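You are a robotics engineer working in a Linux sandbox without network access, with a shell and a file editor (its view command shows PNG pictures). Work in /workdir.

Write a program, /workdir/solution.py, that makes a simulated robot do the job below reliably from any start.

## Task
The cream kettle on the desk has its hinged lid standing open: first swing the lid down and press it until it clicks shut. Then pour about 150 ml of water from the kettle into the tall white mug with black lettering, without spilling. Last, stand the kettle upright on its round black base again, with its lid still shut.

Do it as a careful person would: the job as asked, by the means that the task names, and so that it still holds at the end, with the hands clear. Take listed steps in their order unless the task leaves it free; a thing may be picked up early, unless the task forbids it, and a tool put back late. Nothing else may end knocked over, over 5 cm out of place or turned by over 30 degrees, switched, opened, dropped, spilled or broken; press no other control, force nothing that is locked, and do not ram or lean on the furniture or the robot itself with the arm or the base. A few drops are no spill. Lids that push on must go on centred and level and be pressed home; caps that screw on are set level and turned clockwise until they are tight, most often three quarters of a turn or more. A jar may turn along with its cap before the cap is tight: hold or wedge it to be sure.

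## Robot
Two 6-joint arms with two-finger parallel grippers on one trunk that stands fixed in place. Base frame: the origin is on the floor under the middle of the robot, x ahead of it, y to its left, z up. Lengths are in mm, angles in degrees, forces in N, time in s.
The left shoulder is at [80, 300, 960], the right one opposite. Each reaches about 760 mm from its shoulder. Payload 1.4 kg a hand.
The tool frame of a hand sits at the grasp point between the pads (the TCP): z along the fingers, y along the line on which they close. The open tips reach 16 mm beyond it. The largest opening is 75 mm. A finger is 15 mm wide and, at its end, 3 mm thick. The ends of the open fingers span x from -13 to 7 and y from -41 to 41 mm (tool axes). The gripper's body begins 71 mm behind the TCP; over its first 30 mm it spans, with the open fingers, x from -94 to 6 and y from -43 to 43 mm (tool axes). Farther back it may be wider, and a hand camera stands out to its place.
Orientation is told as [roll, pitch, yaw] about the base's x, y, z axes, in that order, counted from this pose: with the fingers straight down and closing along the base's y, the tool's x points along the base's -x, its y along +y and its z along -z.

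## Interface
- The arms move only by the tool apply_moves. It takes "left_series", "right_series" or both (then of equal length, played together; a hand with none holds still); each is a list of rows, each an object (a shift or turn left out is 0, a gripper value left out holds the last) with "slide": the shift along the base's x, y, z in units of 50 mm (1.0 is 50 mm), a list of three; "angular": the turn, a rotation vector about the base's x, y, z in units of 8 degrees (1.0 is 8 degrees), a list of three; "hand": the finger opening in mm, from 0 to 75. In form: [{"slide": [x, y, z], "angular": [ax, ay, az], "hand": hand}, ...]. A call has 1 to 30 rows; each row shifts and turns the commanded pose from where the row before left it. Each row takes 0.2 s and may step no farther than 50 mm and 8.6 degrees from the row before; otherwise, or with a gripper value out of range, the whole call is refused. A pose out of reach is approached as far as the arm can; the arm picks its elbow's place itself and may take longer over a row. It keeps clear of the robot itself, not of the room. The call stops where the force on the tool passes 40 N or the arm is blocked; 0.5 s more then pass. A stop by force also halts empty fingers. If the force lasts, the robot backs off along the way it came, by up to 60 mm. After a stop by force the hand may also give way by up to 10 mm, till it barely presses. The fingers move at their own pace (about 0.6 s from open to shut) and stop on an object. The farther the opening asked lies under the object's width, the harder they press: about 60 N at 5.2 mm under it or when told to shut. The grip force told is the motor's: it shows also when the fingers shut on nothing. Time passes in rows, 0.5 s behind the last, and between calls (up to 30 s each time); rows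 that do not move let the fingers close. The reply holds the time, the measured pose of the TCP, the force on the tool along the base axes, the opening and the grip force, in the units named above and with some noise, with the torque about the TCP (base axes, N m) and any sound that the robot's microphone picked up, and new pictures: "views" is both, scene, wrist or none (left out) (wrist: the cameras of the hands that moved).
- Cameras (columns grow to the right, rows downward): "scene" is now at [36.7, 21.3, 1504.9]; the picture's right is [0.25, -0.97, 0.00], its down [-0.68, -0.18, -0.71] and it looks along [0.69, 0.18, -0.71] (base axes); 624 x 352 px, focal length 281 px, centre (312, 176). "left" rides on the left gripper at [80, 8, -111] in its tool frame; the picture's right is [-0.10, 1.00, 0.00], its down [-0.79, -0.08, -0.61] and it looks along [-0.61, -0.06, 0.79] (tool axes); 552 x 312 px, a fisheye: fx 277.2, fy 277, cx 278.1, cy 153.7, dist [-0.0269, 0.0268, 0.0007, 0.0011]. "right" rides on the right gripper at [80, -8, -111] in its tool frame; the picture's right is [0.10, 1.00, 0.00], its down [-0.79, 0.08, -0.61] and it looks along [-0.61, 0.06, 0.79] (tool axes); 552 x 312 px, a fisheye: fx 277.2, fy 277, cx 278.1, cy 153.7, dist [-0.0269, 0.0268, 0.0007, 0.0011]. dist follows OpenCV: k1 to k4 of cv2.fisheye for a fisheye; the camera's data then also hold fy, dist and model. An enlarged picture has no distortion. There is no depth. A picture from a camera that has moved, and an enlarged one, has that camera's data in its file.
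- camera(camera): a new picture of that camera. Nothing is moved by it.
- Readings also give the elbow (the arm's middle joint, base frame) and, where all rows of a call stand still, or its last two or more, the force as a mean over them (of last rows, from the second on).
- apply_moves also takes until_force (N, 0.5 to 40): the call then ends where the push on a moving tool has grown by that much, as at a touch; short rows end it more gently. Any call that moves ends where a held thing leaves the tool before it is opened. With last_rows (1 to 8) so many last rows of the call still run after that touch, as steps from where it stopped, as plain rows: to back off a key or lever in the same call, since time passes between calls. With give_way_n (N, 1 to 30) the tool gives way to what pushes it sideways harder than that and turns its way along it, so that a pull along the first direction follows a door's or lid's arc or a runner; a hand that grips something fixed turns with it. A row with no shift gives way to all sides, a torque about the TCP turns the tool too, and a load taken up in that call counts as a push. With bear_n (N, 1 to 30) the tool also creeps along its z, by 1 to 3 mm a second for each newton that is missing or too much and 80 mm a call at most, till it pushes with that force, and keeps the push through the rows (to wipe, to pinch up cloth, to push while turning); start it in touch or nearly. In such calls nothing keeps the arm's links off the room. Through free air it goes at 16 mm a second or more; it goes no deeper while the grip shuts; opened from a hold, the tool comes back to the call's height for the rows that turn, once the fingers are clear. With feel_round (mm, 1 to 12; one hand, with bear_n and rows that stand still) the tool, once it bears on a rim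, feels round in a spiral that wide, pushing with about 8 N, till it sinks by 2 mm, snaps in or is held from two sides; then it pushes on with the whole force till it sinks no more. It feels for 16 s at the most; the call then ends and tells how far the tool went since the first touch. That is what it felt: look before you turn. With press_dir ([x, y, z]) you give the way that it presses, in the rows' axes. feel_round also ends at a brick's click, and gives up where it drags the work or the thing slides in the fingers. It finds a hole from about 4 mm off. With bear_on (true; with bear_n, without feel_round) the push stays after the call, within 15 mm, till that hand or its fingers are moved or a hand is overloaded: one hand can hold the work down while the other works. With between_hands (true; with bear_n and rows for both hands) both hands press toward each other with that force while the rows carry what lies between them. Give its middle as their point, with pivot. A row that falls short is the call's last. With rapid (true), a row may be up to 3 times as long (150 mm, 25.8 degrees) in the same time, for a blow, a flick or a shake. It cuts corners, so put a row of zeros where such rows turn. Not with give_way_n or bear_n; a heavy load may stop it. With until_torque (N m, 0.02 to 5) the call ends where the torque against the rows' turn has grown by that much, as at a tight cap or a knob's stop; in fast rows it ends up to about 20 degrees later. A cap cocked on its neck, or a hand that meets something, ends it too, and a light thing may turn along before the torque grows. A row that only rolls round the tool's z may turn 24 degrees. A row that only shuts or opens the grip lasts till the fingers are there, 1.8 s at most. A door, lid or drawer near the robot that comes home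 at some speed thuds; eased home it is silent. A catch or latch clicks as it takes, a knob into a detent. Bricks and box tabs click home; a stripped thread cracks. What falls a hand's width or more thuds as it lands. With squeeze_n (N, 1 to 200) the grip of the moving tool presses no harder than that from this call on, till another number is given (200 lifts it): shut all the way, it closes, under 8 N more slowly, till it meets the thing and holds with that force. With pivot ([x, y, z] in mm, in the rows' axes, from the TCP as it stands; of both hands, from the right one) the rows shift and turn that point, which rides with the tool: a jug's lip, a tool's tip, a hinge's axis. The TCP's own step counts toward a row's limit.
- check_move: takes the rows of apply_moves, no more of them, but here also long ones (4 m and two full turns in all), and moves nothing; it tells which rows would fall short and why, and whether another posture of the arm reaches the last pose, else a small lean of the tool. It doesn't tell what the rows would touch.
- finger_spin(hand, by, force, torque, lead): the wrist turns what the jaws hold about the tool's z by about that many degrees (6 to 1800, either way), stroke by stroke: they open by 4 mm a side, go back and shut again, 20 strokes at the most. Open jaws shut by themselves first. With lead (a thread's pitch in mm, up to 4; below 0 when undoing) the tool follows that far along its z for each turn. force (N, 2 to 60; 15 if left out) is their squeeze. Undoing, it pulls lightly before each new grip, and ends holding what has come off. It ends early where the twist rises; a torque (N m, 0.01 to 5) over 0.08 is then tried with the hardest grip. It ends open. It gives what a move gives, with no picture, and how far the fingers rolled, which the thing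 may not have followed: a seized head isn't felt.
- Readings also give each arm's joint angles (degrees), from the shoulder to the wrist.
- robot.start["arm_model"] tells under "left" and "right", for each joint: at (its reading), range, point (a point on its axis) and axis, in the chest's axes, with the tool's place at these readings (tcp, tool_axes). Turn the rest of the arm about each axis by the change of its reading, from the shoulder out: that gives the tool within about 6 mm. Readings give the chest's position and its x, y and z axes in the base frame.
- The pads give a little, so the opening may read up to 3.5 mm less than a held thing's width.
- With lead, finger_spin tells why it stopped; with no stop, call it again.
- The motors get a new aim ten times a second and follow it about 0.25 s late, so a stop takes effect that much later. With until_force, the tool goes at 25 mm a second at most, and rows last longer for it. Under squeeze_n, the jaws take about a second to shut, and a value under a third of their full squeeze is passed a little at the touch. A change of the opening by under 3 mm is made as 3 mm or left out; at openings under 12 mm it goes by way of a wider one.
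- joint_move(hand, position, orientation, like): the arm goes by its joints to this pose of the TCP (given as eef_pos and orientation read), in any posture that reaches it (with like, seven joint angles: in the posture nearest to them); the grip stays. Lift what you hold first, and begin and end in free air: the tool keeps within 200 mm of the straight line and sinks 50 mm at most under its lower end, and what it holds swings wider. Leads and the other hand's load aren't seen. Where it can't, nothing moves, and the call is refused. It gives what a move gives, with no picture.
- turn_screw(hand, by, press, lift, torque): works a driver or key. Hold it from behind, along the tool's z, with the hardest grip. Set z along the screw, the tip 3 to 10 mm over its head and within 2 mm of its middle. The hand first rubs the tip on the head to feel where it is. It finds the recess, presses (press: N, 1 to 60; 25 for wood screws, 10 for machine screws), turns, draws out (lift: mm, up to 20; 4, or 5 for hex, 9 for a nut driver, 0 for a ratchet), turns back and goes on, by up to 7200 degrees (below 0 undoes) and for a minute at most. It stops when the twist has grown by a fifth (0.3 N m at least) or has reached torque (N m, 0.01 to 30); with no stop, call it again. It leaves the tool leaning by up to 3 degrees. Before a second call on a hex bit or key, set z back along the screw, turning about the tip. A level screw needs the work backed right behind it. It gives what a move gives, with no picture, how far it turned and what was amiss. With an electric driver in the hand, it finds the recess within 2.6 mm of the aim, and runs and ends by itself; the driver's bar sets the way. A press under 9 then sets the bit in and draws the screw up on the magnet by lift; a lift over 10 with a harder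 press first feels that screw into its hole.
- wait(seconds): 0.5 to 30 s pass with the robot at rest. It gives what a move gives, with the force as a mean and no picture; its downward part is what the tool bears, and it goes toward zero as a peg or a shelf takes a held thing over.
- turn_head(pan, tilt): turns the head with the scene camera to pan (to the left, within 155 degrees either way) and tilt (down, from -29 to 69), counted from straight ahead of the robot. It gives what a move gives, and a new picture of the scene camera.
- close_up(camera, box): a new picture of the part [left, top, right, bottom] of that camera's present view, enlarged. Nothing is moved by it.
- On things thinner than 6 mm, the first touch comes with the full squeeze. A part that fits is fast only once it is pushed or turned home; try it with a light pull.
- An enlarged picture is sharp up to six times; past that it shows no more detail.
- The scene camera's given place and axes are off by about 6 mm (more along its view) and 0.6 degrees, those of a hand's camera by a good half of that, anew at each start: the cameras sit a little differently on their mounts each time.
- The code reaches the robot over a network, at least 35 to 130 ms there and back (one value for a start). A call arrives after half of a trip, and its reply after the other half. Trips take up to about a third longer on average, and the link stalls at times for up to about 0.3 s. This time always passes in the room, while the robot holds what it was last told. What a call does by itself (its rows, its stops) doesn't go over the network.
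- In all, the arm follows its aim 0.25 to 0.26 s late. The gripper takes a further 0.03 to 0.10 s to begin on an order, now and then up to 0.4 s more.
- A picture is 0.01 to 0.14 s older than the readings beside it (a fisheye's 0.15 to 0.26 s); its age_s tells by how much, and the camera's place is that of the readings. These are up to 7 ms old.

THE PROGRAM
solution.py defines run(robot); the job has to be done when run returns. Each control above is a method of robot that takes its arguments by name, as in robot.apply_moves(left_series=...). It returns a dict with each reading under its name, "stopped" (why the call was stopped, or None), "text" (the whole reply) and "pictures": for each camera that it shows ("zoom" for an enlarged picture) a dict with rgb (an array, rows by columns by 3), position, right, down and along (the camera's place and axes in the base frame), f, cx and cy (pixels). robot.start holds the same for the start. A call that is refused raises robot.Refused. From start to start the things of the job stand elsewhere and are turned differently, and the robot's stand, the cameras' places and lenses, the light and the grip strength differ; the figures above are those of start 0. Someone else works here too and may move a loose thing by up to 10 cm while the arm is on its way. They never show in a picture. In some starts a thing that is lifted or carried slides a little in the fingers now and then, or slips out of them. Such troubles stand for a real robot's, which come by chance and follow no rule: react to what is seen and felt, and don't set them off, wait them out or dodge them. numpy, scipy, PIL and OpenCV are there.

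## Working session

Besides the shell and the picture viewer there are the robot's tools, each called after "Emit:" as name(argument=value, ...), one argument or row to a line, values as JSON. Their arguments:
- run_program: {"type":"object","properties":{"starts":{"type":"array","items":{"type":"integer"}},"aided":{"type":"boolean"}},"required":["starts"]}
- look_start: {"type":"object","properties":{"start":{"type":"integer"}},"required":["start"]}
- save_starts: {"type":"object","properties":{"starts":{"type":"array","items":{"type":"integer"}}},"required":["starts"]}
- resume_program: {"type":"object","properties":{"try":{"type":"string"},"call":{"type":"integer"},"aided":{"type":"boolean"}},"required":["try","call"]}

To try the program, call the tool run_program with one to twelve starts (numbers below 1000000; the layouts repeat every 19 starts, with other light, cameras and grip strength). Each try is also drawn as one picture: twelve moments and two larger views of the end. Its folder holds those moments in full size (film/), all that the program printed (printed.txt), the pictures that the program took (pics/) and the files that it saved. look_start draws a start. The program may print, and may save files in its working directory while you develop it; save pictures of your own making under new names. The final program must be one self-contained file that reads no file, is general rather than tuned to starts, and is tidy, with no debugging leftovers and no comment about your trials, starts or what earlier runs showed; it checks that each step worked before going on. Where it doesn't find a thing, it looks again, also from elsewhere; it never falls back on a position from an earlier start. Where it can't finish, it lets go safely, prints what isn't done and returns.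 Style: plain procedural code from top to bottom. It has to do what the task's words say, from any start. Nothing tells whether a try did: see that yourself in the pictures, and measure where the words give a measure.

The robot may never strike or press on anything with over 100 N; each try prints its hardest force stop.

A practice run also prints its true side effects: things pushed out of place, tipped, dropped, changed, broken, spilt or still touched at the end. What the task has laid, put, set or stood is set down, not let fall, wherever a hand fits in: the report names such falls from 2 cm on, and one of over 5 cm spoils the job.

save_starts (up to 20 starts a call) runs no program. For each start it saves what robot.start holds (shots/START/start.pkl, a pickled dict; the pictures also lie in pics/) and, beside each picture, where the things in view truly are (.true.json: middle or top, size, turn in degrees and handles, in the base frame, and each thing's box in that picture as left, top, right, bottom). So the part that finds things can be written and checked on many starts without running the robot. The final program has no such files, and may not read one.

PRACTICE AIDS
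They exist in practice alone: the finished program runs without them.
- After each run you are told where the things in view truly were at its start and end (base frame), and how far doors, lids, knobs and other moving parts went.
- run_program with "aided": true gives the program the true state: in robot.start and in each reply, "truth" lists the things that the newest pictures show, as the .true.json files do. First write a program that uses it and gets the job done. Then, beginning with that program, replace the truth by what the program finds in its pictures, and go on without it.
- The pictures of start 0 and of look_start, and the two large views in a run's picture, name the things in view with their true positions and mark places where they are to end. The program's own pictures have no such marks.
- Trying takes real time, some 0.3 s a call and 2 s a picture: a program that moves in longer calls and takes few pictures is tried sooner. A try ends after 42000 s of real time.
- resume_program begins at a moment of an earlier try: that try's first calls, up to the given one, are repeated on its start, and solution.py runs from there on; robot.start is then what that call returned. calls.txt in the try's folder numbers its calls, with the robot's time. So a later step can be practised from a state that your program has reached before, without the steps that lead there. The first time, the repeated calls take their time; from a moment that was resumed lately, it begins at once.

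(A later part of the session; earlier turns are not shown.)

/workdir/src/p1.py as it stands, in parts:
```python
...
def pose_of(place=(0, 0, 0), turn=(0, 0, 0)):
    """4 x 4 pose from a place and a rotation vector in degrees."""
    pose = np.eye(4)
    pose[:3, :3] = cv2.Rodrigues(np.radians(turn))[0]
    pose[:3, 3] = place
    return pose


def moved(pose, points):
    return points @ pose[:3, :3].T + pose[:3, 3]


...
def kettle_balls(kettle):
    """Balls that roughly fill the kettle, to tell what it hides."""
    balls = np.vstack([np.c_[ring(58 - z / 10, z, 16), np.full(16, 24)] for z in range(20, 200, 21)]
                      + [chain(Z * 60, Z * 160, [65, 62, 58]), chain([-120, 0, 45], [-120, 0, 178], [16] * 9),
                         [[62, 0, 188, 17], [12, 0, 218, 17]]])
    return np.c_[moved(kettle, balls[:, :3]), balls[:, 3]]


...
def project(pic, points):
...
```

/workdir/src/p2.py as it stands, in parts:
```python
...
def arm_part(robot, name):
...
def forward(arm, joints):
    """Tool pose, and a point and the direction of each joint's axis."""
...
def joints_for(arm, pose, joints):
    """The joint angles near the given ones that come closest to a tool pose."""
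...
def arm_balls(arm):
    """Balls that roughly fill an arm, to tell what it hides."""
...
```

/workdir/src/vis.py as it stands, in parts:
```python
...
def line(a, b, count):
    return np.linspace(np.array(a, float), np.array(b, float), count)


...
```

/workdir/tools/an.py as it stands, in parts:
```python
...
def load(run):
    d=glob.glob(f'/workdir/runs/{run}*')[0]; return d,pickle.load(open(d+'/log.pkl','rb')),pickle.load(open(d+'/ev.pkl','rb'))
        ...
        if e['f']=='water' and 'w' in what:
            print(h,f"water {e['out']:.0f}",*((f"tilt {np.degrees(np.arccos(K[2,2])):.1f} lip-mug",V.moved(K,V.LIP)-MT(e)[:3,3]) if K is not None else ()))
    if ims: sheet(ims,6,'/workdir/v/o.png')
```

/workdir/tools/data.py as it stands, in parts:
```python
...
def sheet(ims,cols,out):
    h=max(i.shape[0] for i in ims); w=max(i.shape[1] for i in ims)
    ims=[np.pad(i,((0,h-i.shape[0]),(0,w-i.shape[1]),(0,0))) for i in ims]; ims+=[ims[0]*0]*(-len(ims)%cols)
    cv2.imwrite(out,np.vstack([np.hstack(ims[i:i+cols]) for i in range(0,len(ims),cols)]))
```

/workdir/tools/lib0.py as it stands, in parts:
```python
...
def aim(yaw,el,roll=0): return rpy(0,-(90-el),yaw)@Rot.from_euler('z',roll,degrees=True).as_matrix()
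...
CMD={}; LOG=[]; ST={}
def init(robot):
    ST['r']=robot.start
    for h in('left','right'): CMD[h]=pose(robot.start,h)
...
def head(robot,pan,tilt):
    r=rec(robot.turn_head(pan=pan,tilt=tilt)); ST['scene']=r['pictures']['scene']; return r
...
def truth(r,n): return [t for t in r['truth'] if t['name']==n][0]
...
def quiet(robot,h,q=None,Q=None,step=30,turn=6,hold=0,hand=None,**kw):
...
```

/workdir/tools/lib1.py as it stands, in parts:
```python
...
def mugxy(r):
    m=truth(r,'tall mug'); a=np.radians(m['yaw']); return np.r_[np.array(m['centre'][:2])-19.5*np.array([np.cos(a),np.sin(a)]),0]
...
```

```bash
cd /workdir/tools && python3 an.py 025 m 19 66 | cut -c1-150 | awk 'NR>9' ; python3 an.py 025 m 149 175 | cut -c1-150; python3 - <<'E'
import cv2,sys
from cal import *
fs=sorted(glob.glob('../runs/025_start0/pics/*.png')); print([f[-13:-4] for f in fs[-12:]])
pick=[f for f in fs if f.endswith(('019_left.png','050_left.png','056_left.png','072_right.png','081_right.png'))]+[fs[-7]]
sheet([cv2.resize(cv2.imread(f),(480,271)) for f in pick],3,'../v/a.png')
E
```

```text
28 shut 26.6 l L0.0 o0 miss [ 2.7 -0.5 -3.9] 0.2 lid 2.9 F [11.8, -3.5, 4.5] 
29 shut 27.4 l L0.0 o0 miss [-0.6  0.8 -0.4] 0.2 lid 2.9 F [7.8, -2.1, 2.4] 
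30 shut 28.2 l L-3.0 o0 miss [-2.9  1.3  0.4] 0.5 lid 2.6 F [9.8, -3.1, 5.6] 
31 shut 29.1 l L-6.0 o0 miss [-3.6 -0.5 -1.2] 0.9 lid 2.5 F [3.9, -1.4, 6.1] 
32 shut 29.9 l L-9.0 o0 miss [-3.2  0.8 -2.9] 1.0 lid 2.0 F [7.6, -3.2, 10.7] 
33 shut 30.7 l L-12.0 o0 miss [-3.8  0.6 -4.6] 1.2 lid 1.8 F [4.7, -1.4, 12.3] 
34 shut 31.6 l L-15.0 o0 miss [-6.4  0.9 -8.8] 2.2 lid -0.0 F [-0.1, 0.3, 12.1] click
35 shut 32.4 l L0.0 o0 miss [1.  0.4 7.2] 1.0 lid -0.0 F [4.9, -2.4, 2.8] click
36 shut 33.6 l L0.0 o0 miss [1.2 1.1 5.9] 1.1 lid -0.0 F [4.7, -0.5, 1.9] click
37 shut 34.4 l L0.0 o0 miss [-1.3  0.8  1.4] 0.2 lid -0.0 F [-0.8, 1.2, -0.3] click
38 shut 35.5 l L0.0 o0 miss [-1.  -0.7  1.2] 0.4 lid -0.0 F [2.8, -1.4, 3.0] click
40 take 38.2 l L0.0 o44 miss [ 2.1 -0.4  2.8] 0.8 lid -0.0 F [2.4, -2.4, 3.6] click
41 take 39.0 l L0.0 o44 miss [-2.   0.3 -2.9] 0.8 lid -0.0 F [1.9, -1.0, 0.5] click
42 take 39.8 l L0.0 o44 miss [ 0.4 -0.5  1.5] 0.4 lid -0.0 F [0.8, -1.3, 1.0] click
45 take 42.4 l L0.0 o44 miss [ 2.9 -0.5  6.5] 1.3 lid -0.0 F [-3.4, 2.6, 3.7] click
46 take 43.2 l L0.0 o44 miss [-2.5  1.1 -6.3] 1.3 lid -0.0 F [-0.8, 0.7, 3.4] click
47 take 44.0 l L0.0 o44 miss [ 0.5  0.8 -0.3] 0.2 lid -0.0 F [-1.6, 0.9, -0.3] click
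50 take 46.3 l L0.0 o44 miss [ 0.8 -0.7  2. ] 0.3 lid -0.0 F [-4.7, 3.5, 3.8] click
51 take 47.2 l L0.0 o44 miss [0.2 0.  0.8] 0.3 lid -0.0 F [-4.9, 3.5, 3.3] click
52 take 48.0 l L0.0 o44 miss [0.  0.5 0.4] 0.3 lid -0.0 F [-3.9, 2.8, 0.7] click
54 take 50.4 l L5.2 o20 miss [1.6 1.2 3.3] 0.6 lip [-10.1  -6.6   4.4] foot [-6.  -1.7  2.2] [ 1.4 -1.2 -0. ] tilt 1.9
55 take 51.3 l L10.5 o20 miss [ 2.6  1.2 -2.9] 1.2 lip [-9.4 -8.2 -5.6] foot [-6.7 -1.8 -7.9] [ 1.8 -0.9 -0.4] tilt 2.0
56 take 52.2 l L10.5 o20 miss [ -4.8   2.4 -27. ] 3.7 lip [-10.3 -10.4 -34.2] foot [-21.5   2.3 -33.9] [ 3.5  3.1 -0.6] tilt 4.7
57 take 53.0 l L10.5 o20 miss [ -5.2   2.3 -25.3] 3.8 lip [-10.3 -11.4 -32.5] foot [-22.    1.7 -32.1] [ 3.6  3.2 -0.7] tilt 4.9
58 take 53.9 l L11.2 o20 miss [ -2.1   1.1 -10.8] 1.7 lip [-10.7 -11.1 -19.5] foot [-17.   -3.6 -19.6] [ 2.1  1.7 -0.4] tilt 2.7
59 pour 54.8 l L11.6 o20 miss [-3.1 -5.  -1. ] 0.8 lip [-14.4 -16.7  -9.7] foot [-17.5 -13.7  -9.2] [ 0.4  0.6 -1.2] tilt 10.9
60 pour 55.6 l L11.8 o20 miss [1.7 1.9 0.5] 0.2 lip [-13.2  -5.1  -4.6] foot [-11.2  -5.2  -5.9] [-0.  -0.7 -0. ] tilt 19.7
61 pour 56.5 l L11.9 o20 miss [-0.7 -1.3  2.8] 0.6 lip [-14.5 -13.1  -1.1] foot [-13.9  -8.3  -4.6] [ 0.3 -1.3 -1.8] tilt 28.9
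62 pour 57.4 l L11.7 o20 miss [1.  0.7 0.4] 0.2 lip [-13.3  -7.8  -2.9] foot [-12.1  -5.8  -6.3] [-0.2 -1.4 -0.9] tilt 38.9
65 pour 58.6 l L11.7 o20 miss [0.8 2.7 6. ] 1.4 lip [-13.7  -3.9   7.8] foot [-9.3 -4.   0.9] [-1.  -2.7 -0.5] tilt 38.5
66 pour 59.4 l L11.4 o20 miss [ 0.3 -1.   3.8] 1.1 lip [-15.   -5.1   4.9] foot [-11.5  -6.7  -0.6] [-1.1 -2.  -0.1] tilt 39.7
152 put_ 103.5 l L10.2 o20 miss [-3.  -3.2 -4.7] 1.2 lip [ -1.8 -11.2  -5. ] foot [-10.9  -5.9  -3.7] [ 0.9  2.1 -2.2] tilt 2.3
155 put_ 105.8 l L10.7 o20 miss [ 0.6  0.1 -0.3] 0.3 lip [ 2.8 -1.3 -3.4] foot [-3.6  1.1 -2.3] [ 0.2  1.4 -1.7] tilt 1.5
158 put_ 107.9 l L10.7 o20 miss [0.6 0.  0. ] 0.2 lip [ 1.6  1.6 -3.9] foot [-4.1  3.  -2.8] [ 0.1  1.4 -1.1] tilt 1.4
161 put_ 110.0 l L10.7 o20 miss [0.4 0.4 3.1] 0.2 lip [ 1.1  0.3 -0. ] foot [-3.1  2.   0.7] [ 0.2  0.9 -1.2] tilt 0.9
162 put_ 110.8 l L10.7 o20 miss [ 0.4  0.3 -1.1] 0.1 lip [ 0.8 -0.1 -4. ] foot [-3.8  2.2 -3.3] [ 0.4  1.1 -1.1] tilt 1.1
163 put_ 111.6 l L9.1 o20 miss [-0.2 -0.3  2.5] 0.3 lip [ 0.2 -0.   1.2] foot [-4.   2.4  1.8] [ 0.5  1.  -0.9] tilt 1.1
164 put_ 112.4 l L5.4 o20 miss [ 0.1  0.2 -0.3] 0.5 lip [-0.4 -0.4  1.2] foot [-2.5  2.1  1.1] [ 0.5  0.4 -1. ] tilt 0.6
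165 put_ 113.3 l L0.0 o20 miss [-1.6 -1.1 -3. ] 1.2 lip [-0.7  0.   1.2] foot [-2.4  2.4  1. ] [ 0.5  0.3 -0.9] tilt 0.5
167 put_ 115.7 l L0.0 o44 miss [-2.4 -1.1 -7.2] 1.2 lid -0.0 F [4.4, -3.1, -4.4] click
168 put_ 116.6 l L0.0 o44 miss [-0.9 -0.5 -0.7] 0.8 lid -0.0 F [3.2, -2.9, -3.3] click
169 put_ 117.4 l L0.0 o44 miss [-0.6 -0.1 -0.2] 0.7 lid -0.0 F [3.8, -2.3, -3.5] click
170 put_ 118.8 l L0.0 o44 miss [-1.8 -0.1 -3.2] 0.7 lid -0.0 F [4.3, -2.7, -0.4] click
171 put_ 119.6 l L0.0 o44 miss [1.1 0.  3. ] 0.7 lid -0.0 F [-5.3, -0.9, -2.2] click
172 put_ 120.4 l L0.0 o44 miss [-0.4  0.5 -0.7] 0.4 lid -0.0 F [-1.0, 0.6, -0.3] click
['147_right', '/148_zoom', '/154_zoom', '166_scene', '/167_zoom', '/168_zoom', '/171_zoom', '/174_zoom', '/178_zoom', '192_scene', '193_scene', '/194_zoom']
```

View /workdir/v/a.png

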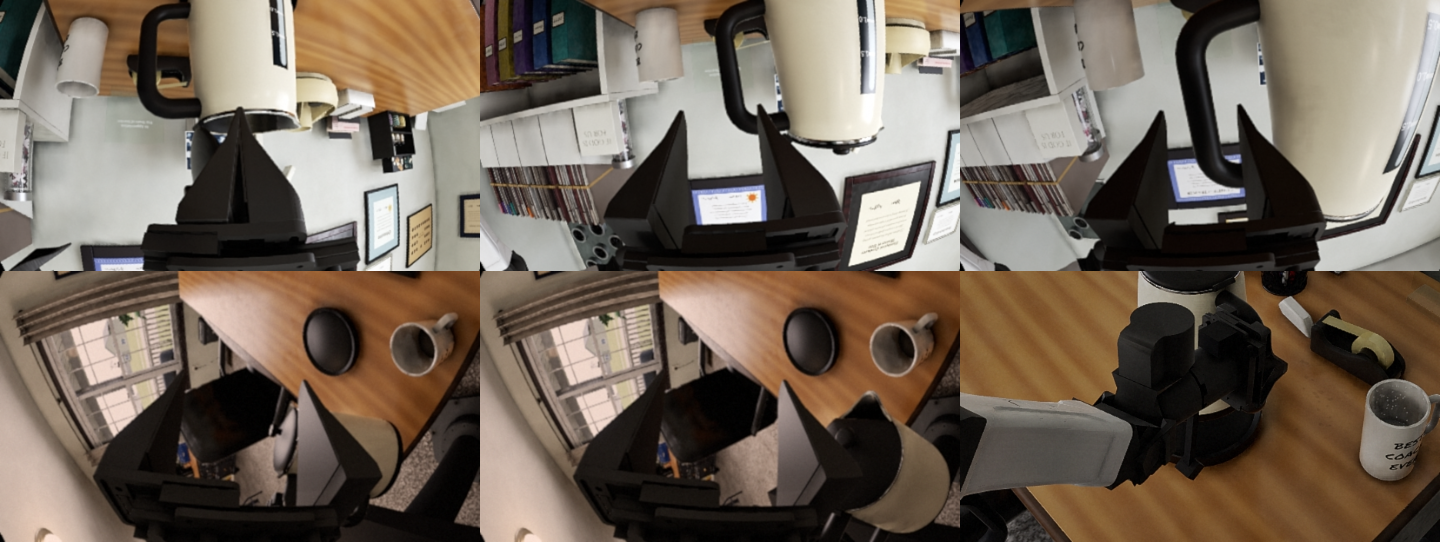

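```bash
cd /workdir && tail -2 runs/025_start0/calls.txt && cat > tip.py <<'E'
def run(robot):
    init(robot); r=head(robot,0,48); M=mugxy(r)
    R=aim(np.degrees(np.arctan2(M[1]-300,M[0]-60)),35); d=R[:,2]*[1,1,0]; d/=np.linalg.norm(d)
    p,_=CMD['left']
    quiet(robot,'left',p+UP*60,hand=0)
    quiet(robot,'left',M-d*110+UP*960,R)
    quiet(robot,'left',M-d*90+UP*868)
    quiet(robot,'left',M+d*50+UP*858,step=25)
    quiet(robot,'left',M+UP*980); robot.wait(seconds=8); r=head(robot,0,48); print(truth(r,'tall mug'))
E
cat tools/lib0.py tip.py > solution.py
```

```text
174 121.6 s camera
175 123.7 s close_up
```

Emit:
resume_program(
  try="025_start0",
  call=175,
  aided=true,
)

```text
start 0: the program crashed; ended at 125 s after 1 calls; force stops 0; side effects: none; picture: runs/026_start0/film.png
truly, at the start (base frame, mm): kettle lid middle [578.0, 82.0, 1022.0], turned to 81.7 degrees (shut 0.0, open 82.0); kettle middle [593.0, 98.0, 864.0], turned -135.0 degrees; tall mug middle [548.0, -165.0, 813.0], turned -65.0 degrees; word block middle [453.0, -318.0, 957.0], turned -135.0 degrees; kettle switch middle [508.0, 149.0, 788.0], turned to 0.0 degrees (shut 0.0, open 14.0); sequin jar middle [516.0, -368.0, 983.0], turned -135.0 degrees; sealed sequin tube middle [516.0, -368.0, 976.0], turned -135.0 degrees; kettle base middle [615.0, 120.0, 761.0], turned -135.0 degrees; sequin jar lid middle [516.0, -368.0, 1062.0], turned -135.0 degrees; sequin jar middle [544.0, -453.0, 983.0], turned -135.0 degrees; sealed sequin tube middle [544.0, -453.0, 976.0], turned -135.0 degrees; desk top right drawer middle [566.0, 125.0, 636.0], slid to 0.0 (shut 0.0, open 330.0); sequin jar lid middle [544.0, -453.0, 1062.0], turned -135.0 degrees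; paper holder middle [477.0, -534.0, 1025.0], turned -135.0 degrees; banded paper bundle middle [506.0, -503.0, 1063.0], turned -135.0 degrees; banded paper bundle middle [486.0, -523.0, 1063.0], turned -135.0 degrees
truly, at the end (base frame, mm): kettle lid middle [615.0, 119.0, 965.0], turned to -0.0 degrees (shut 0.0, open 82.0); kettle middle [594.0, 99.0, 864.0], turned -135.0 degrees; tall mug middle [548.0, -165.0, 813.0], turned -65.0 degrees; kettle switch middle [509.0, 151.0, 788.0], turned to 0.0 degrees (shut 0.0, open 14.0); sequin jar lid middle [516.0, -368.0, 1062.0], turned -135.0 degrees; sealed sequin tube middle [516.0, -368.0, 976.0], turned -135.0 degrees; sequin jar middle [516.0, -368.0, 983.0], turned -135.0 degrees; word block middle [453.0, -318.0, 957.0], turned -135.0 degrees; sequin jar lid middle [544.0, -453.0, 1062.0], turned -135.0 degrees; kettle base middle [615.0, 120.0, 761.0], turned -135.0 degrees; sealed sequin tube middle [544.0, -453.0, 976.0], turned -135.0 degrees; sequin jar middle [544.0, -453.0, 983.0], turned -135.0 degrees; banded paper bundle middle [506.0, -503.0, 1063.0], turned -135.0 degrees; desk top right drawer middle [566.0, 125.0, 636.0], slid to 0.0 (shut 0.0, open 330.0); banded paper bundle middle [486.0, -523.0, 1063.0], turned -135.0 degrees; banded paper bundle middle [467.0, -543.0, 1063.0], turned -135.0 degrees
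truly, parts that move: kettle lid turns from 0 (shut) to 82 (open) degrees: 81.7 at the start, -0 to 81.7 on the way, -0 at the end; kettle switch turns from 0 (shut) to 14 (open) degrees: 0 at the start, 0 to 0 on the way, 0 at the end; desk top right drawer slides from 0 (shut) to 330 (open) mm: 0 at the start, 0 to 0 on the way, 0 at the end
Traceback (most recent call last):
  File "solution.py", line 159, in run
    init(robot); r=head(robot,0,48); M=mugxy(r)
                                       ^^^^^
NameError: name 'mugxy' is not defined
```

```bash
cd /workdir/tools && cat > w.py <<'E'
from an import *
rows=[]
for run in sys.argv[1:]:
    d,LOG,EV=load(run); W=[e for e in EV if e['f']=='water'][-10:]; a=[];b=[]
    for e in W:
        t=e['tint'].astype(float); x=t-e['dry'].astype(float)
        f=lambda m,o,g:np.where(np.ma.getmaskarray(m),0,np.clip(o+g*m.filled(0),1,255))[::-1][80:].astype(np.uint8)
        im=np.hstack([f(t-np.ma.median(t),100,700),f(x,100,700),np.full((120,3),255,np.uint8)]); im=cv2.resize(im,None,fx=1.7,fy=1.7); im=np.dstack([im]*3)
        y=int((200-80-2*(e['out']*1000/np.pi/V.MUG_RADIUS**2+V.MUG_FLOOR))*1.7); cv2.line(im,(60,y),(76,y),(0,0,255),1); cv2.putText(im,f"{e['out']:.0f}",(2,14),0,.5,(0,255,255)); a.append(im)
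    rows.append(np.hstack(a))
sheet(rows,1,'/workdir/v/o.png')
E
python3 w.py 025
```

```text
(no output)
```

View /workdir/v/o.png

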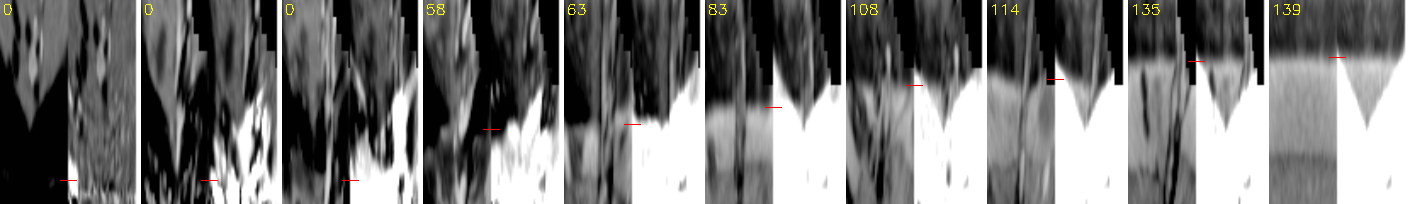

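```bash
cd /workdir && cat tools/lib0.py tools/lib1.py tip.py > solution.py && python3 -c "exec(open('solution.py').read()); print(mugxy)"
```

```text
<function mugxy at 0x7f06621962a0>
```

Emit:
resume_program(
  try="025_start0",
  call=175,
  aided=true,
)

```text
start 0: the program ran to its end; ended at 142 s after 8 calls; force stops 0; side effects: saying mug tipped; spilled 145 ml or g; saying mug was pushed out of place; something was spilt; picture: runs/027_start0/film.png
truly, at the start (base frame, mm): kettle lid middle [578.0, 82.0, 1022.0], turned to 81.7 degrees (shut 0.0, open 82.0); kettle middle [593.0, 98.0, 864.0], turned -135.0 degrees; tall mug middle [548.0, -165.0, 813.0], turned -65.0 degrees; word block middle [453.0, -318.0, 957.0], turned -135.0 degrees; kettle switch middle [508.0, 149.0, 788.0], turned to 0.0 degrees (shut 0.0, open 14.0); sequin jar middle [516.0, -368.0, 983.0], turned -135.0 degrees; sealed sequin tube middle [516.0, -368.0, 976.0], turned -135.0 degrees; kettle base middle [615.0, 120.0, 761.0], turned -135.0 degrees; sequin jar lid middle [516.0, -368.0, 1062.0], turned -135.0 degrees; sequin jar middle [544.0, -453.0, 983.0], turned -135.0 degrees; sealed sequin tube middle [544.0, -453.0, 976.0], turned -135.0 degrees; desk top right drawer middle [566.0, 125.0, 636.0], slid to 0.0 (shut 0.0, open 330.0); sequin jar lid middle [544.0, -453.0, 1062.0], turned -135.0 degrees; paper holder middle [477.0, -534.0, 1025.0], turned -135.0 degrees; banded paper bundle middle [506.0, -503.0, 1063.0], turned -135.0 degrees; banded paper bundle middle [486.0, -523.0, 1063.0], turned -135.0 degrees
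truly, at the end (base frame, mm): kettle lid middle [615.0, 119.0, 965.0], turned to -0.0 degrees (shut 0.0, open 82.0); kettle middle [594.0, 99.0, 864.0], turned -135.0 degrees; tall mug middle [620.0, -207.0, 781.0], turned -129.0 degrees; word block middle [453.0, -318.0, 957.0], turned -135.0 degrees; sequin jar lid middle [516.0, -368.0, 1062.0], turned -135.0 degrees; sequin jar middle [516.0, -368.0, 983.0], turned -135.0 degrees; sealed sequin tube middle [516.0, -368.0, 976.0], turned -135.0 degrees; tape dispenser middle [728.0, -120.0, 786.0], turned -130.0 degrees; sequin jar lid middle [544.0, -453.0, 1062.0], turned -135.0 degrees; kettle base middle [615.0, 120.0, 761.0], turned -135.0 degrees; kettle switch middle [509.0, 151.0, 788.0], turned to 0.0 degrees (shut 0.0, open 14.0); sequin jar middle [544.0, -453.0, 983.0], turned -135.0 degrees; sealed sequin tube middle [544.0, -453.0, 976.0], turned -135.0 degrees; banded paper bundle middle [506.0, -503.0, 1063.0], turned -135.0 degrees; tape runner middle [822.0, -27.0, 766.0], turned -55.0 degrees; glass award middle [827.0, -290.0, 832.0], turned -138.0 degrees
truly, parts that move: kettle lid turns from 0 (shut) to 82 (open) degrees: 81.7 at the start, -0 to 81.7 on the way, -0 at the end; kettle switch turns from 0 (shut) to 14 (open) degrees: 0 at the start, 0 to 0 on the way, 0 at the end; desk top right drawer slides from 0 (shut) to 330 (open) mm: 0 at the start, 0 to 0 on the way, 0 at the end
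{'name': 'tall mug', 'centre': [620.0, -207.0, 781.0], 'size': [119.0, 80.0, 125.0], 'yaw': -129.0, 'tilt': 89, 'foot_top_z': [716.0, 846.0], 'handles': [[598.0, -248.0, 755.0]]}
```

```bash
cd /workdir/tools && python3 - <<'E'
from an import *
from kin import layouts
d,LOG,EV=load('025')
print([(e['n'],round(e['load'],1)) for e in EV if e['f']=='move' and e['grip'] is not None and 66<e['n']<150 and e['n']%2==0])
class R: pass
s=pickle.load(open(f'../shots/0/start.pkl','rb')); rb=R(); rb.start=s; Rt=V.arm_part(rb,'right')
A=np.array([[.1,1,0],[-.79,.08,-.61],[-.61,.06,.79]]); cam=np.array([80,-8,-111.]); p0=s['pictures']['right']
T={}
for c in('scene','right'):
    for t in json.load(open(f'../shots/0/pics/000_{c}.true.json'))['things']: T[t['name']+str(t['centre'][:1])]=t
sh=np.vstack([V.moved(V.pose_of(t['centre'],V.Z*t['yaw']),np.array(np.meshgrid(*[np.linspace(-x/2,x/2,int(x/30)+2) for x in t['size']])).reshape(3,-1).T) for n,t in T.items() if 'size' in t and t.get('foot_top_z',[0])[0]>=899])
for yaw,off in ((0,(-40,-360,440)),(-15,(-120,-330,440)),(-25,(-150,-300,440))):
  for K in ((615,120),(686,120),(580,156),(615,191),(651,85)):
    B=np.array([*K,750.]); P=V.pose_of(turn=V.Z*yaw)@V.forward(Rt,V.WATCHING)[0]; P[:3,3]+=B+off-V.moved(P,cam); q=V.joints_for(Rt,P,V.WATCHING); Q=V.forward(Rt,q)[0]; Rt['joints']=q; Rt['read']=Q
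    pic=dict(p0,position=V.moved(Q,cam),right=Q[:3,:3]@A[0],down=Q[:3,:3]@A[1],along=Q[:3,:3]@A[2]); b=V.arm_balls(Rt); kb=V.kettle_balls(V.pose_of(B+[0,0,111],[0,0,45]))
    print(yaw,K,q.round().astype(int),'err',round(norm(Q[:3,3]-P[:3,3])),'px',V.project(pic,B+np.array([[0,0,0],[0,0,250],[-88,-88,150]])).round().astype(int).tolist(),'shelf',int((norm(b[:,None,:3]-(sh+B-[615,120,750]),axis=2)-b[:,3:]).min()),'kettle',int((norm(b[:,None,:3]-kb[:,:3],axis=2)-b[:,3:]-kb[:,3]).min()))
E
```

```text
[(68, np.float64(10.2)), (72, np.float64(9.9)), (78, np.float64(9.3)), (80, np.float64(9.5)), (86, np.float64(9.0)), (92, np.float64(9.2)), (98, np.float64(8.8)), (104, np.float64(8.6)), (110, np.float64(8.5)), (116, np.float64(7.9)), (122, np.float64(7.9)), (128, np.float64(7.3)), (134, np.float64(7.8)), (136, np.float64(7.8)), (140, np.float64(9.0)), (142, np.float64(9.5)), (144, np.float64(10.0)), (146, np.float64(10.1))]
0 (615, 120) [  15   20   67   43   59 -102] err 0 px [[388, 63], [283, 101], [392, 121]] shelf 111 kettle 146
0 (686, 120) [  13   47   23   61   57 -104] err 0 px [[388, 63], [283, 101], [392, 121]] shelf 111 kettle 146
0 (580, 156) [ 21  14  75  39  64 -97] err 0 px [[388, 63], [283, 101], [392, 121]] shelf 108 kettle 146
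0 (615, 191) [ 24  25  60  42  66 -95] err 0 px [[388, 63], [283, 101], [392, 121]] shelf 101 kettle 146
0 (651, 85) [   9   29   53   50   54 -106] err 0 px [[388, 63], [283, 101], [392, 121]] shelf 111 kettle 146
-15 (615, 120) [ 26   9  82  33  80 -85] err 0 px [[393, 66], [288, 105], [403, 105]] shelf 125 kettle 117
-15 (686, 120) [ 22  25  61  38  77 -87] err 0 px [[393, 66], [288, 105], [403, 105]] shelf 125 kettle 117
-15 (580, 156) [ 34   6  86  32  86 -81] err 0 px [[393, 66], [288, 105], [403, 105]] shelf 125 kettle 117
-15 (615, 191) [ 35  17  72  34  88 -80] err 0 px [[393, 66], [288, 105], [403, 105]] shelf 125 kettle 117
-15 (651, 85) [ 19  14  76  35  74 -89] err 0 px [[393, 66], [288, 105], [403, 105]] shelf 125 kettle 117
-25 (615, 120) [ 34  11  80  32  95 -75] err 0 px [[403, 74], [299, 116], [416, 102]] shelf 155 kettle 97
-25 (686, 120) [ 29  26  59  38  90 -78] err 0 px [[403, 74], [299, 116], [416, 102]] shelf 155 kettle 97
-25 (580, 156) [ 41  10  81  33 101 -71] err 0 px [[403, 74], [299, 116], [416, 102]] shelf 155 kettle 97
-25 (615, 191) [ 42  22  65  37 101 -71] err 0 px [[403, 74], [299, 116], [416, 102]] shelf 155 kettle 97
-25 (651, 85) [ 27  14  76  33  89 -79] err 0 px [[403, 74], [299, 116], [416, 102]] shelf 155 kettle 97
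```

```bash
cd /workdir && cat build.sh && cat src/p1.py
```

```text
#!/bin/bash
cd /workdir; cat src/p1.py src/p2.py src/p3.py > solution.py; [ "$1" = final ] || cat src/dev.py >> solution.py; [ -n "$2" ] && cat $2 >> solution.py; python3 -c "import ast;ast.parse(open('solution.py').read())"
"""Shut the kettle's lid, pour 150 ml into the tall white mug and stand the kettle on its base again."""
import cv2
import numpy as np
from numpy.linalg import inv, norm
from scipy.ndimage import gaussian_filter1d
from scipy.spatial.transform import Rotation

X, Y, Z = np.eye(3)
DESK = 750.0
SEAT = 16.0
LIP = np.array([72.0, 0.0, 196.0])
HINGE = np.array([-61.0, 0.0, 199.0])
LID_OPEN = 82.0
DARK, PALE, EITHER = range(3)
ALL = False
D = dict(rb=78.9, zb=19.1, rt=60.2, rl=56.6, zl=199.0, tl=1.2, flat=42.9, hr=10.2, lx=-0.6,
         h0=175.8, h1=118.9, h2=181.4, h3=127.1, h4=49.6, h5=30.9, hs=20.2,
         mr=38.3, mw=2.1, mz=123.0, mo=40.3, mb=38.5, mf=5.5, fr=33.8, fz=7.7, br=86.5, bz=20.0, bt=3.0, bo=89.5, bf=2.0)


# ---------------------------------------------------------------- poses

def unit(v):
    return v / norm(v, axis=-1, keepdims=True)


def pose_of(place=(0, 0, 0), turn=(0, 0, 0)):
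    """4 x 4 pose from a place and a rotation vector in degrees."""
    pose = np.eye(4)
    pose[:3, :3] = cv2.Rodrigues(np.radians(turn))[0]
    pose[:3, 3] = place
    return pose


def moved(pose, points):
    return points @ pose[:3, :3].T + pose[:3, 3]


def turn_between(start, end):
    return Rotation.from_matrix(end[:3, :3] @ start[:3, :3].T).as_rotvec(degrees=True)


def turned_about(pivot, turn):
    return pose_of(pivot, turn) @ pose_of(-pivot)


def heading(vector):
    return np.degrees(np.arctan2(vector[1], vector[0]))


def standing(pose, height):
    """The same pose, set upright at the given height."""
    return pose_of([*pose[:2, 3], height], Z * heading(pose[:3, 0]))


def pointing(place, yaw, dip):
    """Tool pose with the fingers along a heading and dipped below the level, the camera under them."""
    return pose_of(place, Z * yaw) @ pose_of(turn=Y * (90 + dip))


# ---------------------------------------------------------------- shapes

def ring(radius, height, count, start=0, end=360):
    a = np.radians(start + (end - start) * (np.arange(count) + 0.5) / count)
    return np.c_[radius * np.cos(a), radius * np.sin(a), np.full(count, height)]


def chain(start, end, radii):
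    """Balls along a line, as rows of x, y, z, radius."""
    return np.c_[np.linspace(start, end, len(radii)), radii]


def kettle_shape(lid_angle):
    """Outlines are tubes: middle line, radius, which sides to draw, and shade. The spout points along x."""
    d = D
    wall = lambda z: d["rb"] + (d["rt"] - d["rb"]) * (z - d["zb"]) / (190 - d["zb"])
    corners = np.array([[-30, 0, d["h0"]], [-d["h1"], 0, d["h2"]], [-d["h3"], 0, d["h4"]], [-40, 0, d["h5"]]])
    bends = np.vstack([np.linspace(a, b, n, endpoint=False) for a, b, n in zip(corners, corners[1:], (18, 27, 18))])
    handle = gaussian_filter1d(bends, d["hs"] / 5, axis=0, truncate=6)[8:-9]
    swing = turned_about(HINGE, -Y * lid_angle) @ pose_of(X * d["lx"])
    cut = np.degrees(np.arccos(d["flat"] / d["rl"]))
    lid = ring(d["rl"], d["zl"], 70, cut, 360 - cut)
    heights = np.linspace(d["zb"], 190, 36)
    tubes = [(ring(d["rb"], d["zb"], 90), 0, [1], PALE),
             (np.outer(heights, Z), wall(heights), [-1, 1], EITHER),
             (handle, d["hr"], [-1, 1], DARK),
             (moved(swing, lid), d["tl"], [1], DARK),
             (moved(swing, np.linspace(lid[-1], lid[0], 16)), d["tl"], [1], DARK)]
    return dict(tubes=tubes, middle=Z * 110, size=150, balls=np.c_[handle, np.full(len(handle), d["hr"] - 0.7)],
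                solid=lambda r, z: (z > 0) & (z < 196) & (r < wall(z) - 1))


def mug_shape():
    d = D
    tubes = [(ring(d["mr"], d["mz"], 70), d["mw"], [-1, 1], PALE),
             (np.outer(np.linspace(10, 119, 24), Z), np.linspace(d["mb"], d["mo"], 24), [-1, 1], PALE),
             (ring(d["mb"] - d["mf"], d["mf"], 60), d["mf"], [1], PALE)]
    return dict(tubes=tubes, middle=Z * 70, size=80, balls=np.zeros((0, 4)),
                solid=lambda r, z: (z > 0) & (z < 122) & (r < 37.5) & ((r > 33) | (z < 8)))


def base_shape():
    d = D
    tubes = [(ring(d["br"], d["bz"], 100), d["bt"], [1], DARK), (ring(d["bo"] - d["bf"], d["bf"], 100), d["bf"], [1], DARK)]
    return dict(tubes=tubes, middle=Z * 12, size=100, balls=np.zeros((0, 4)), against_itself=True,
                solid=lambda r, z: (z > 0) & (z < 20) & (r < 87))


def kettle_balls(kettle):
    """Balls that roughly fill the kettle, to tell what it hides."""
    balls = np.vstack([np.c_[ring(58 - z / 10, z, 16), np.full(16, 24)] for z in range(20, 200, 21)]
                      + [chain(Z * 60, Z * 160, [65, 62, 58]), chain([-120, 0, 45], [-120, 0, 178], [16] * 9),
                         [[62, 0, 188, 17], [12, 0, 218, 17]]])
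    return np.c_[moved(kettle, balls[:, :3]), balls[:, 3]]


# ---------------------------------------------------------------- finding a shape in a picture

def project(pic, points):
    d = points - pic["position"]
    x, y, z = d @ pic["right"], d @ pic["down"], d @ pic["along"]
    if pic.get("model") == "fisheye":
        r = np.hypot(x, y) + 1e-9
        t = np.arctan2(r, z)
        scale = t * np.polyval([*pic["dist"][::-1], 1], t * t) / r
    else:
        scale = 1 / np.maximum(z, 1)
    return np.stack([pic["cx"] + pic["f"] * x * scale, pic["cy"] + pic.get("fy", pic["f"]) * y * scale], -1)


def hidden(points, eye, balls):
    """Which points the balls hide from the eye."""
    balls = balls[norm(balls[:, :3] - eye, axis=1) > balls[:, 3]]
    to, reach = balls[:, :3] - eye, norm(points - eye, axis=-1, keepdims=True)
    along = (points - eye) / reach @ to.T
    nearest = np.clip(along, 0, reach)
    return ((to ** 2).sum(1) - 2 * along * nearest + nearest ** 2 < balls[:, 3] ** 2).any(-1)


def outline(pic, shape, pose):
    """The shape's visible edge points, their pixels, their outward normals in the picture and their shades."""
    eye = moved(inv(pose), pic["position"])
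    parts = []
    for middle, radius, sides, shade in shape["tubes"]:
        radius = np.broadcast_to(radius, len(middle))[:, None]
        step = np.gradient(middle, axis=0)
        tangent, taper = unit(step), -np.gradient(radius, axis=0) / norm(step, axis=1, keepdims=True)
        along = ((eye - middle) * tangent).sum(1, keepdims=True)
        across = eye - middle - along * tangent
        lean = np.clip((radius - taper * along) / norm(across, axis=1, keepdims=True), -1, 1)
        for side in sides:
            normal = lean * unit(across) + side * np.sqrt(1 - lean ** 2) * unit(np.cross(tangent, across))
            parts.append((middle + radius * normal, normal + taper * tangent, np.full(len(middle), shade)))
    points, outward, shades = map(np.concatenate, zip(*parts))
    sight = unit(eye - points)
    ray = points[:, None] + sight[:, None] * np.arange(-60 if shape.get("against_itself") else 3, 180, 4.0)[:, None]
    seen = ~shape["solid"](np.hypot(ray[..., 0], ray[..., 1]), ray[..., 2]).any(1) & ~hidden(points, eye, shape["balls"])
    ahead, outside = moved(pose, points + 0.2 * np.cross(outward, sight)), moved(pose, points + 0.2 * outward)
    points = moved(pose, points)
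    pixels = project(pic, points)
    normals = unit(project(pic, ahead) - pixels) @ [[0, 1], [-1, 0]]
    normals *= np.sign(((project(pic, outside) - pixels) * normals).sum(1, keepdims=True))
    seen &= ~hidden(points, pic["position"], pic["blockers"])
    if ALL:
        return points, pixels, normals, shades, seen
    return points[seen], pixels[seen], normals[seen], shades[seen]


def slopes(pic, blur):
    """For each shade, the gradient that points out of a thing of that shade on the orange desk."""
    rgb = cv2.GaussianBlur(pic["rgb"].astype(np.float32), (0, 0), blur)
    floor = 0.1 * np.percentile(rgb[::4, ::4], 90) + 2
    red, blue = (np.dstack(np.gradient(np.log(rgb[..., channel] + floor))[::-1]) for channel in (0, 2))
    return 2.5 * blur * np.array([red, -blue, blue])


def strength(gradient, pixels, normals, shades):
    """How much each pixel looks like an edge with that normal and shade, from 0 to 1."""
    u, v = np.moveaxis(np.rint(pixels).astype(int), -1, 0)
    inside = (u >= 0) & (u < gradient.shape[2]) & (v >= 0) & (v < gradient.shape[1])
    g = gradient[shades, v * inside, u * inside]
    across = g[..., 0] * normals[..., 0] + g[..., 1] * normals[..., 1]
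    aside = g[..., 0] * normals[..., 1] - g[..., 1] * normals[..., 0]
    rise = np.maximum(np.where(shades == EITHER, abs(across), across) - abs(aside), 0) * inside
    return rise / (rise + 0.15)


def refine(pic, gradient, shape, start, spread, windows):
    """Pull a pose onto the picture's edges, held to its start by spread (mm along and degrees about x, y, z).

    Gives the share of the outline that lies on edges, and the pose."""
    pose, change, stiffness = start, np.zeros(6), 1 / np.array(spread, float) ** 2
    pivot = moved(start, shape["middle"])
    for window in windows:
        edge = outline(pic, shape, pose)
        inside = ((edge[1] > 2) & (edge[1] < np.array(pic["rgb"].shape[1::-1]) - 3)).all(1)
        if inside.sum() < 30:
            return 0.0, start
        points, pixels, normals, shades = (part[inside] for part in edge)
        offsets = np.arange(-window, window + 0.1, 0.5)
        response = strength(gradient, pixels[:, None] + normals[:, None] * offsets[:, None], normals[:, None], shades[:, None])
        response = response ** 3 * np.exp(-0.5 * (offsets / window) ** 2)
        peak = response * (abs(offsets - offsets[response.argmax(1), None]) <= 1.5)
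        miss, trust = peak @ offsets / (peak.sum(1) + 1e-9), response.max(1) ** (1 / 3)
        motions = [X, Y, Z] + [np.radians(np.cross(axis, points - pivot - change[:3])) for axis in (X, Y, Z)]
        jacobian = np.array([((project(pic, points + 0.1 * m) - pixels) * normals).sum(1) / 0.1 for m in motions])
        step = np.zeros(6)
        for _ in range(5):
            weighted = jacobian * 0.2 * (trust / (1 + ((miss - step @ jacobian) / (0.4 * window)) ** 2)) ** 2
            step = np.linalg.solve(weighted @ jacobian.T + np.diag(stiffness), weighted @ miss - stiffness * change)
        change += step
        pose = pose_of(change[:3]) @ turned_about(pivot, change[3:]) @ start
    return (trust * (abs(miss - step @ jacobian) < 1.5)).sum() / (len(trust) + 20), pose


def find(pic, shape, guesses, reach, spread, level=False):
    """Search within reach (mm) of each guess, on the level or across the line of sight; gives the share matched and the pose."""
    blur = 1.5 if norm(moved(guesses[0], shape["middle"]) - pic["position"]) > 1.6 * pic["f"] else 3.0
    coarse, fine, hits = slopes(pic, blur), slopes(pic, 1.0), []
    for guess in guesses:
        sight = moved(guess, shape["middle"]) - pic["position"]
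        side = unit(np.cross(Z, sight))
        steps = np.arange(0, reach + 1, 1.3 * blur * norm(sight) / pic["f"])
        steps = np.r_[-steps[:0:-1], steps]
        shifts = (steps[:, None, None] * side + steps[:, None] * np.cross(side, Z if level else unit(sight))).reshape(-1, 3)
        points, _, normals, shades = (part[::2] for part in outline(pic, shape, guess))
        scores = strength(coarse, project(pic, points + shifts[:, None]), normals, shades).sum(1) / (len(points) + 10)
        for _ in range(2):
            best = shifts[scores.argmax()]
            hits.append((scores.max(), pose_of(best) @ guess))
            scores[norm(shifts - best, axis=1) < 12] = 0
    fits = []
    for _, pose in sorted(hits, key=lambda hit: -hit[0])[:4]:
        pose = refine(pic, coarse, shape, pose, spread, blur * np.array([5, 4, 3, 2]))[1]
        fits.append(refine(pic, fine, shape, pose, spread, [5, 3, 2, 2]))
    return max(fits, key=lambda fit: fit[0])
```

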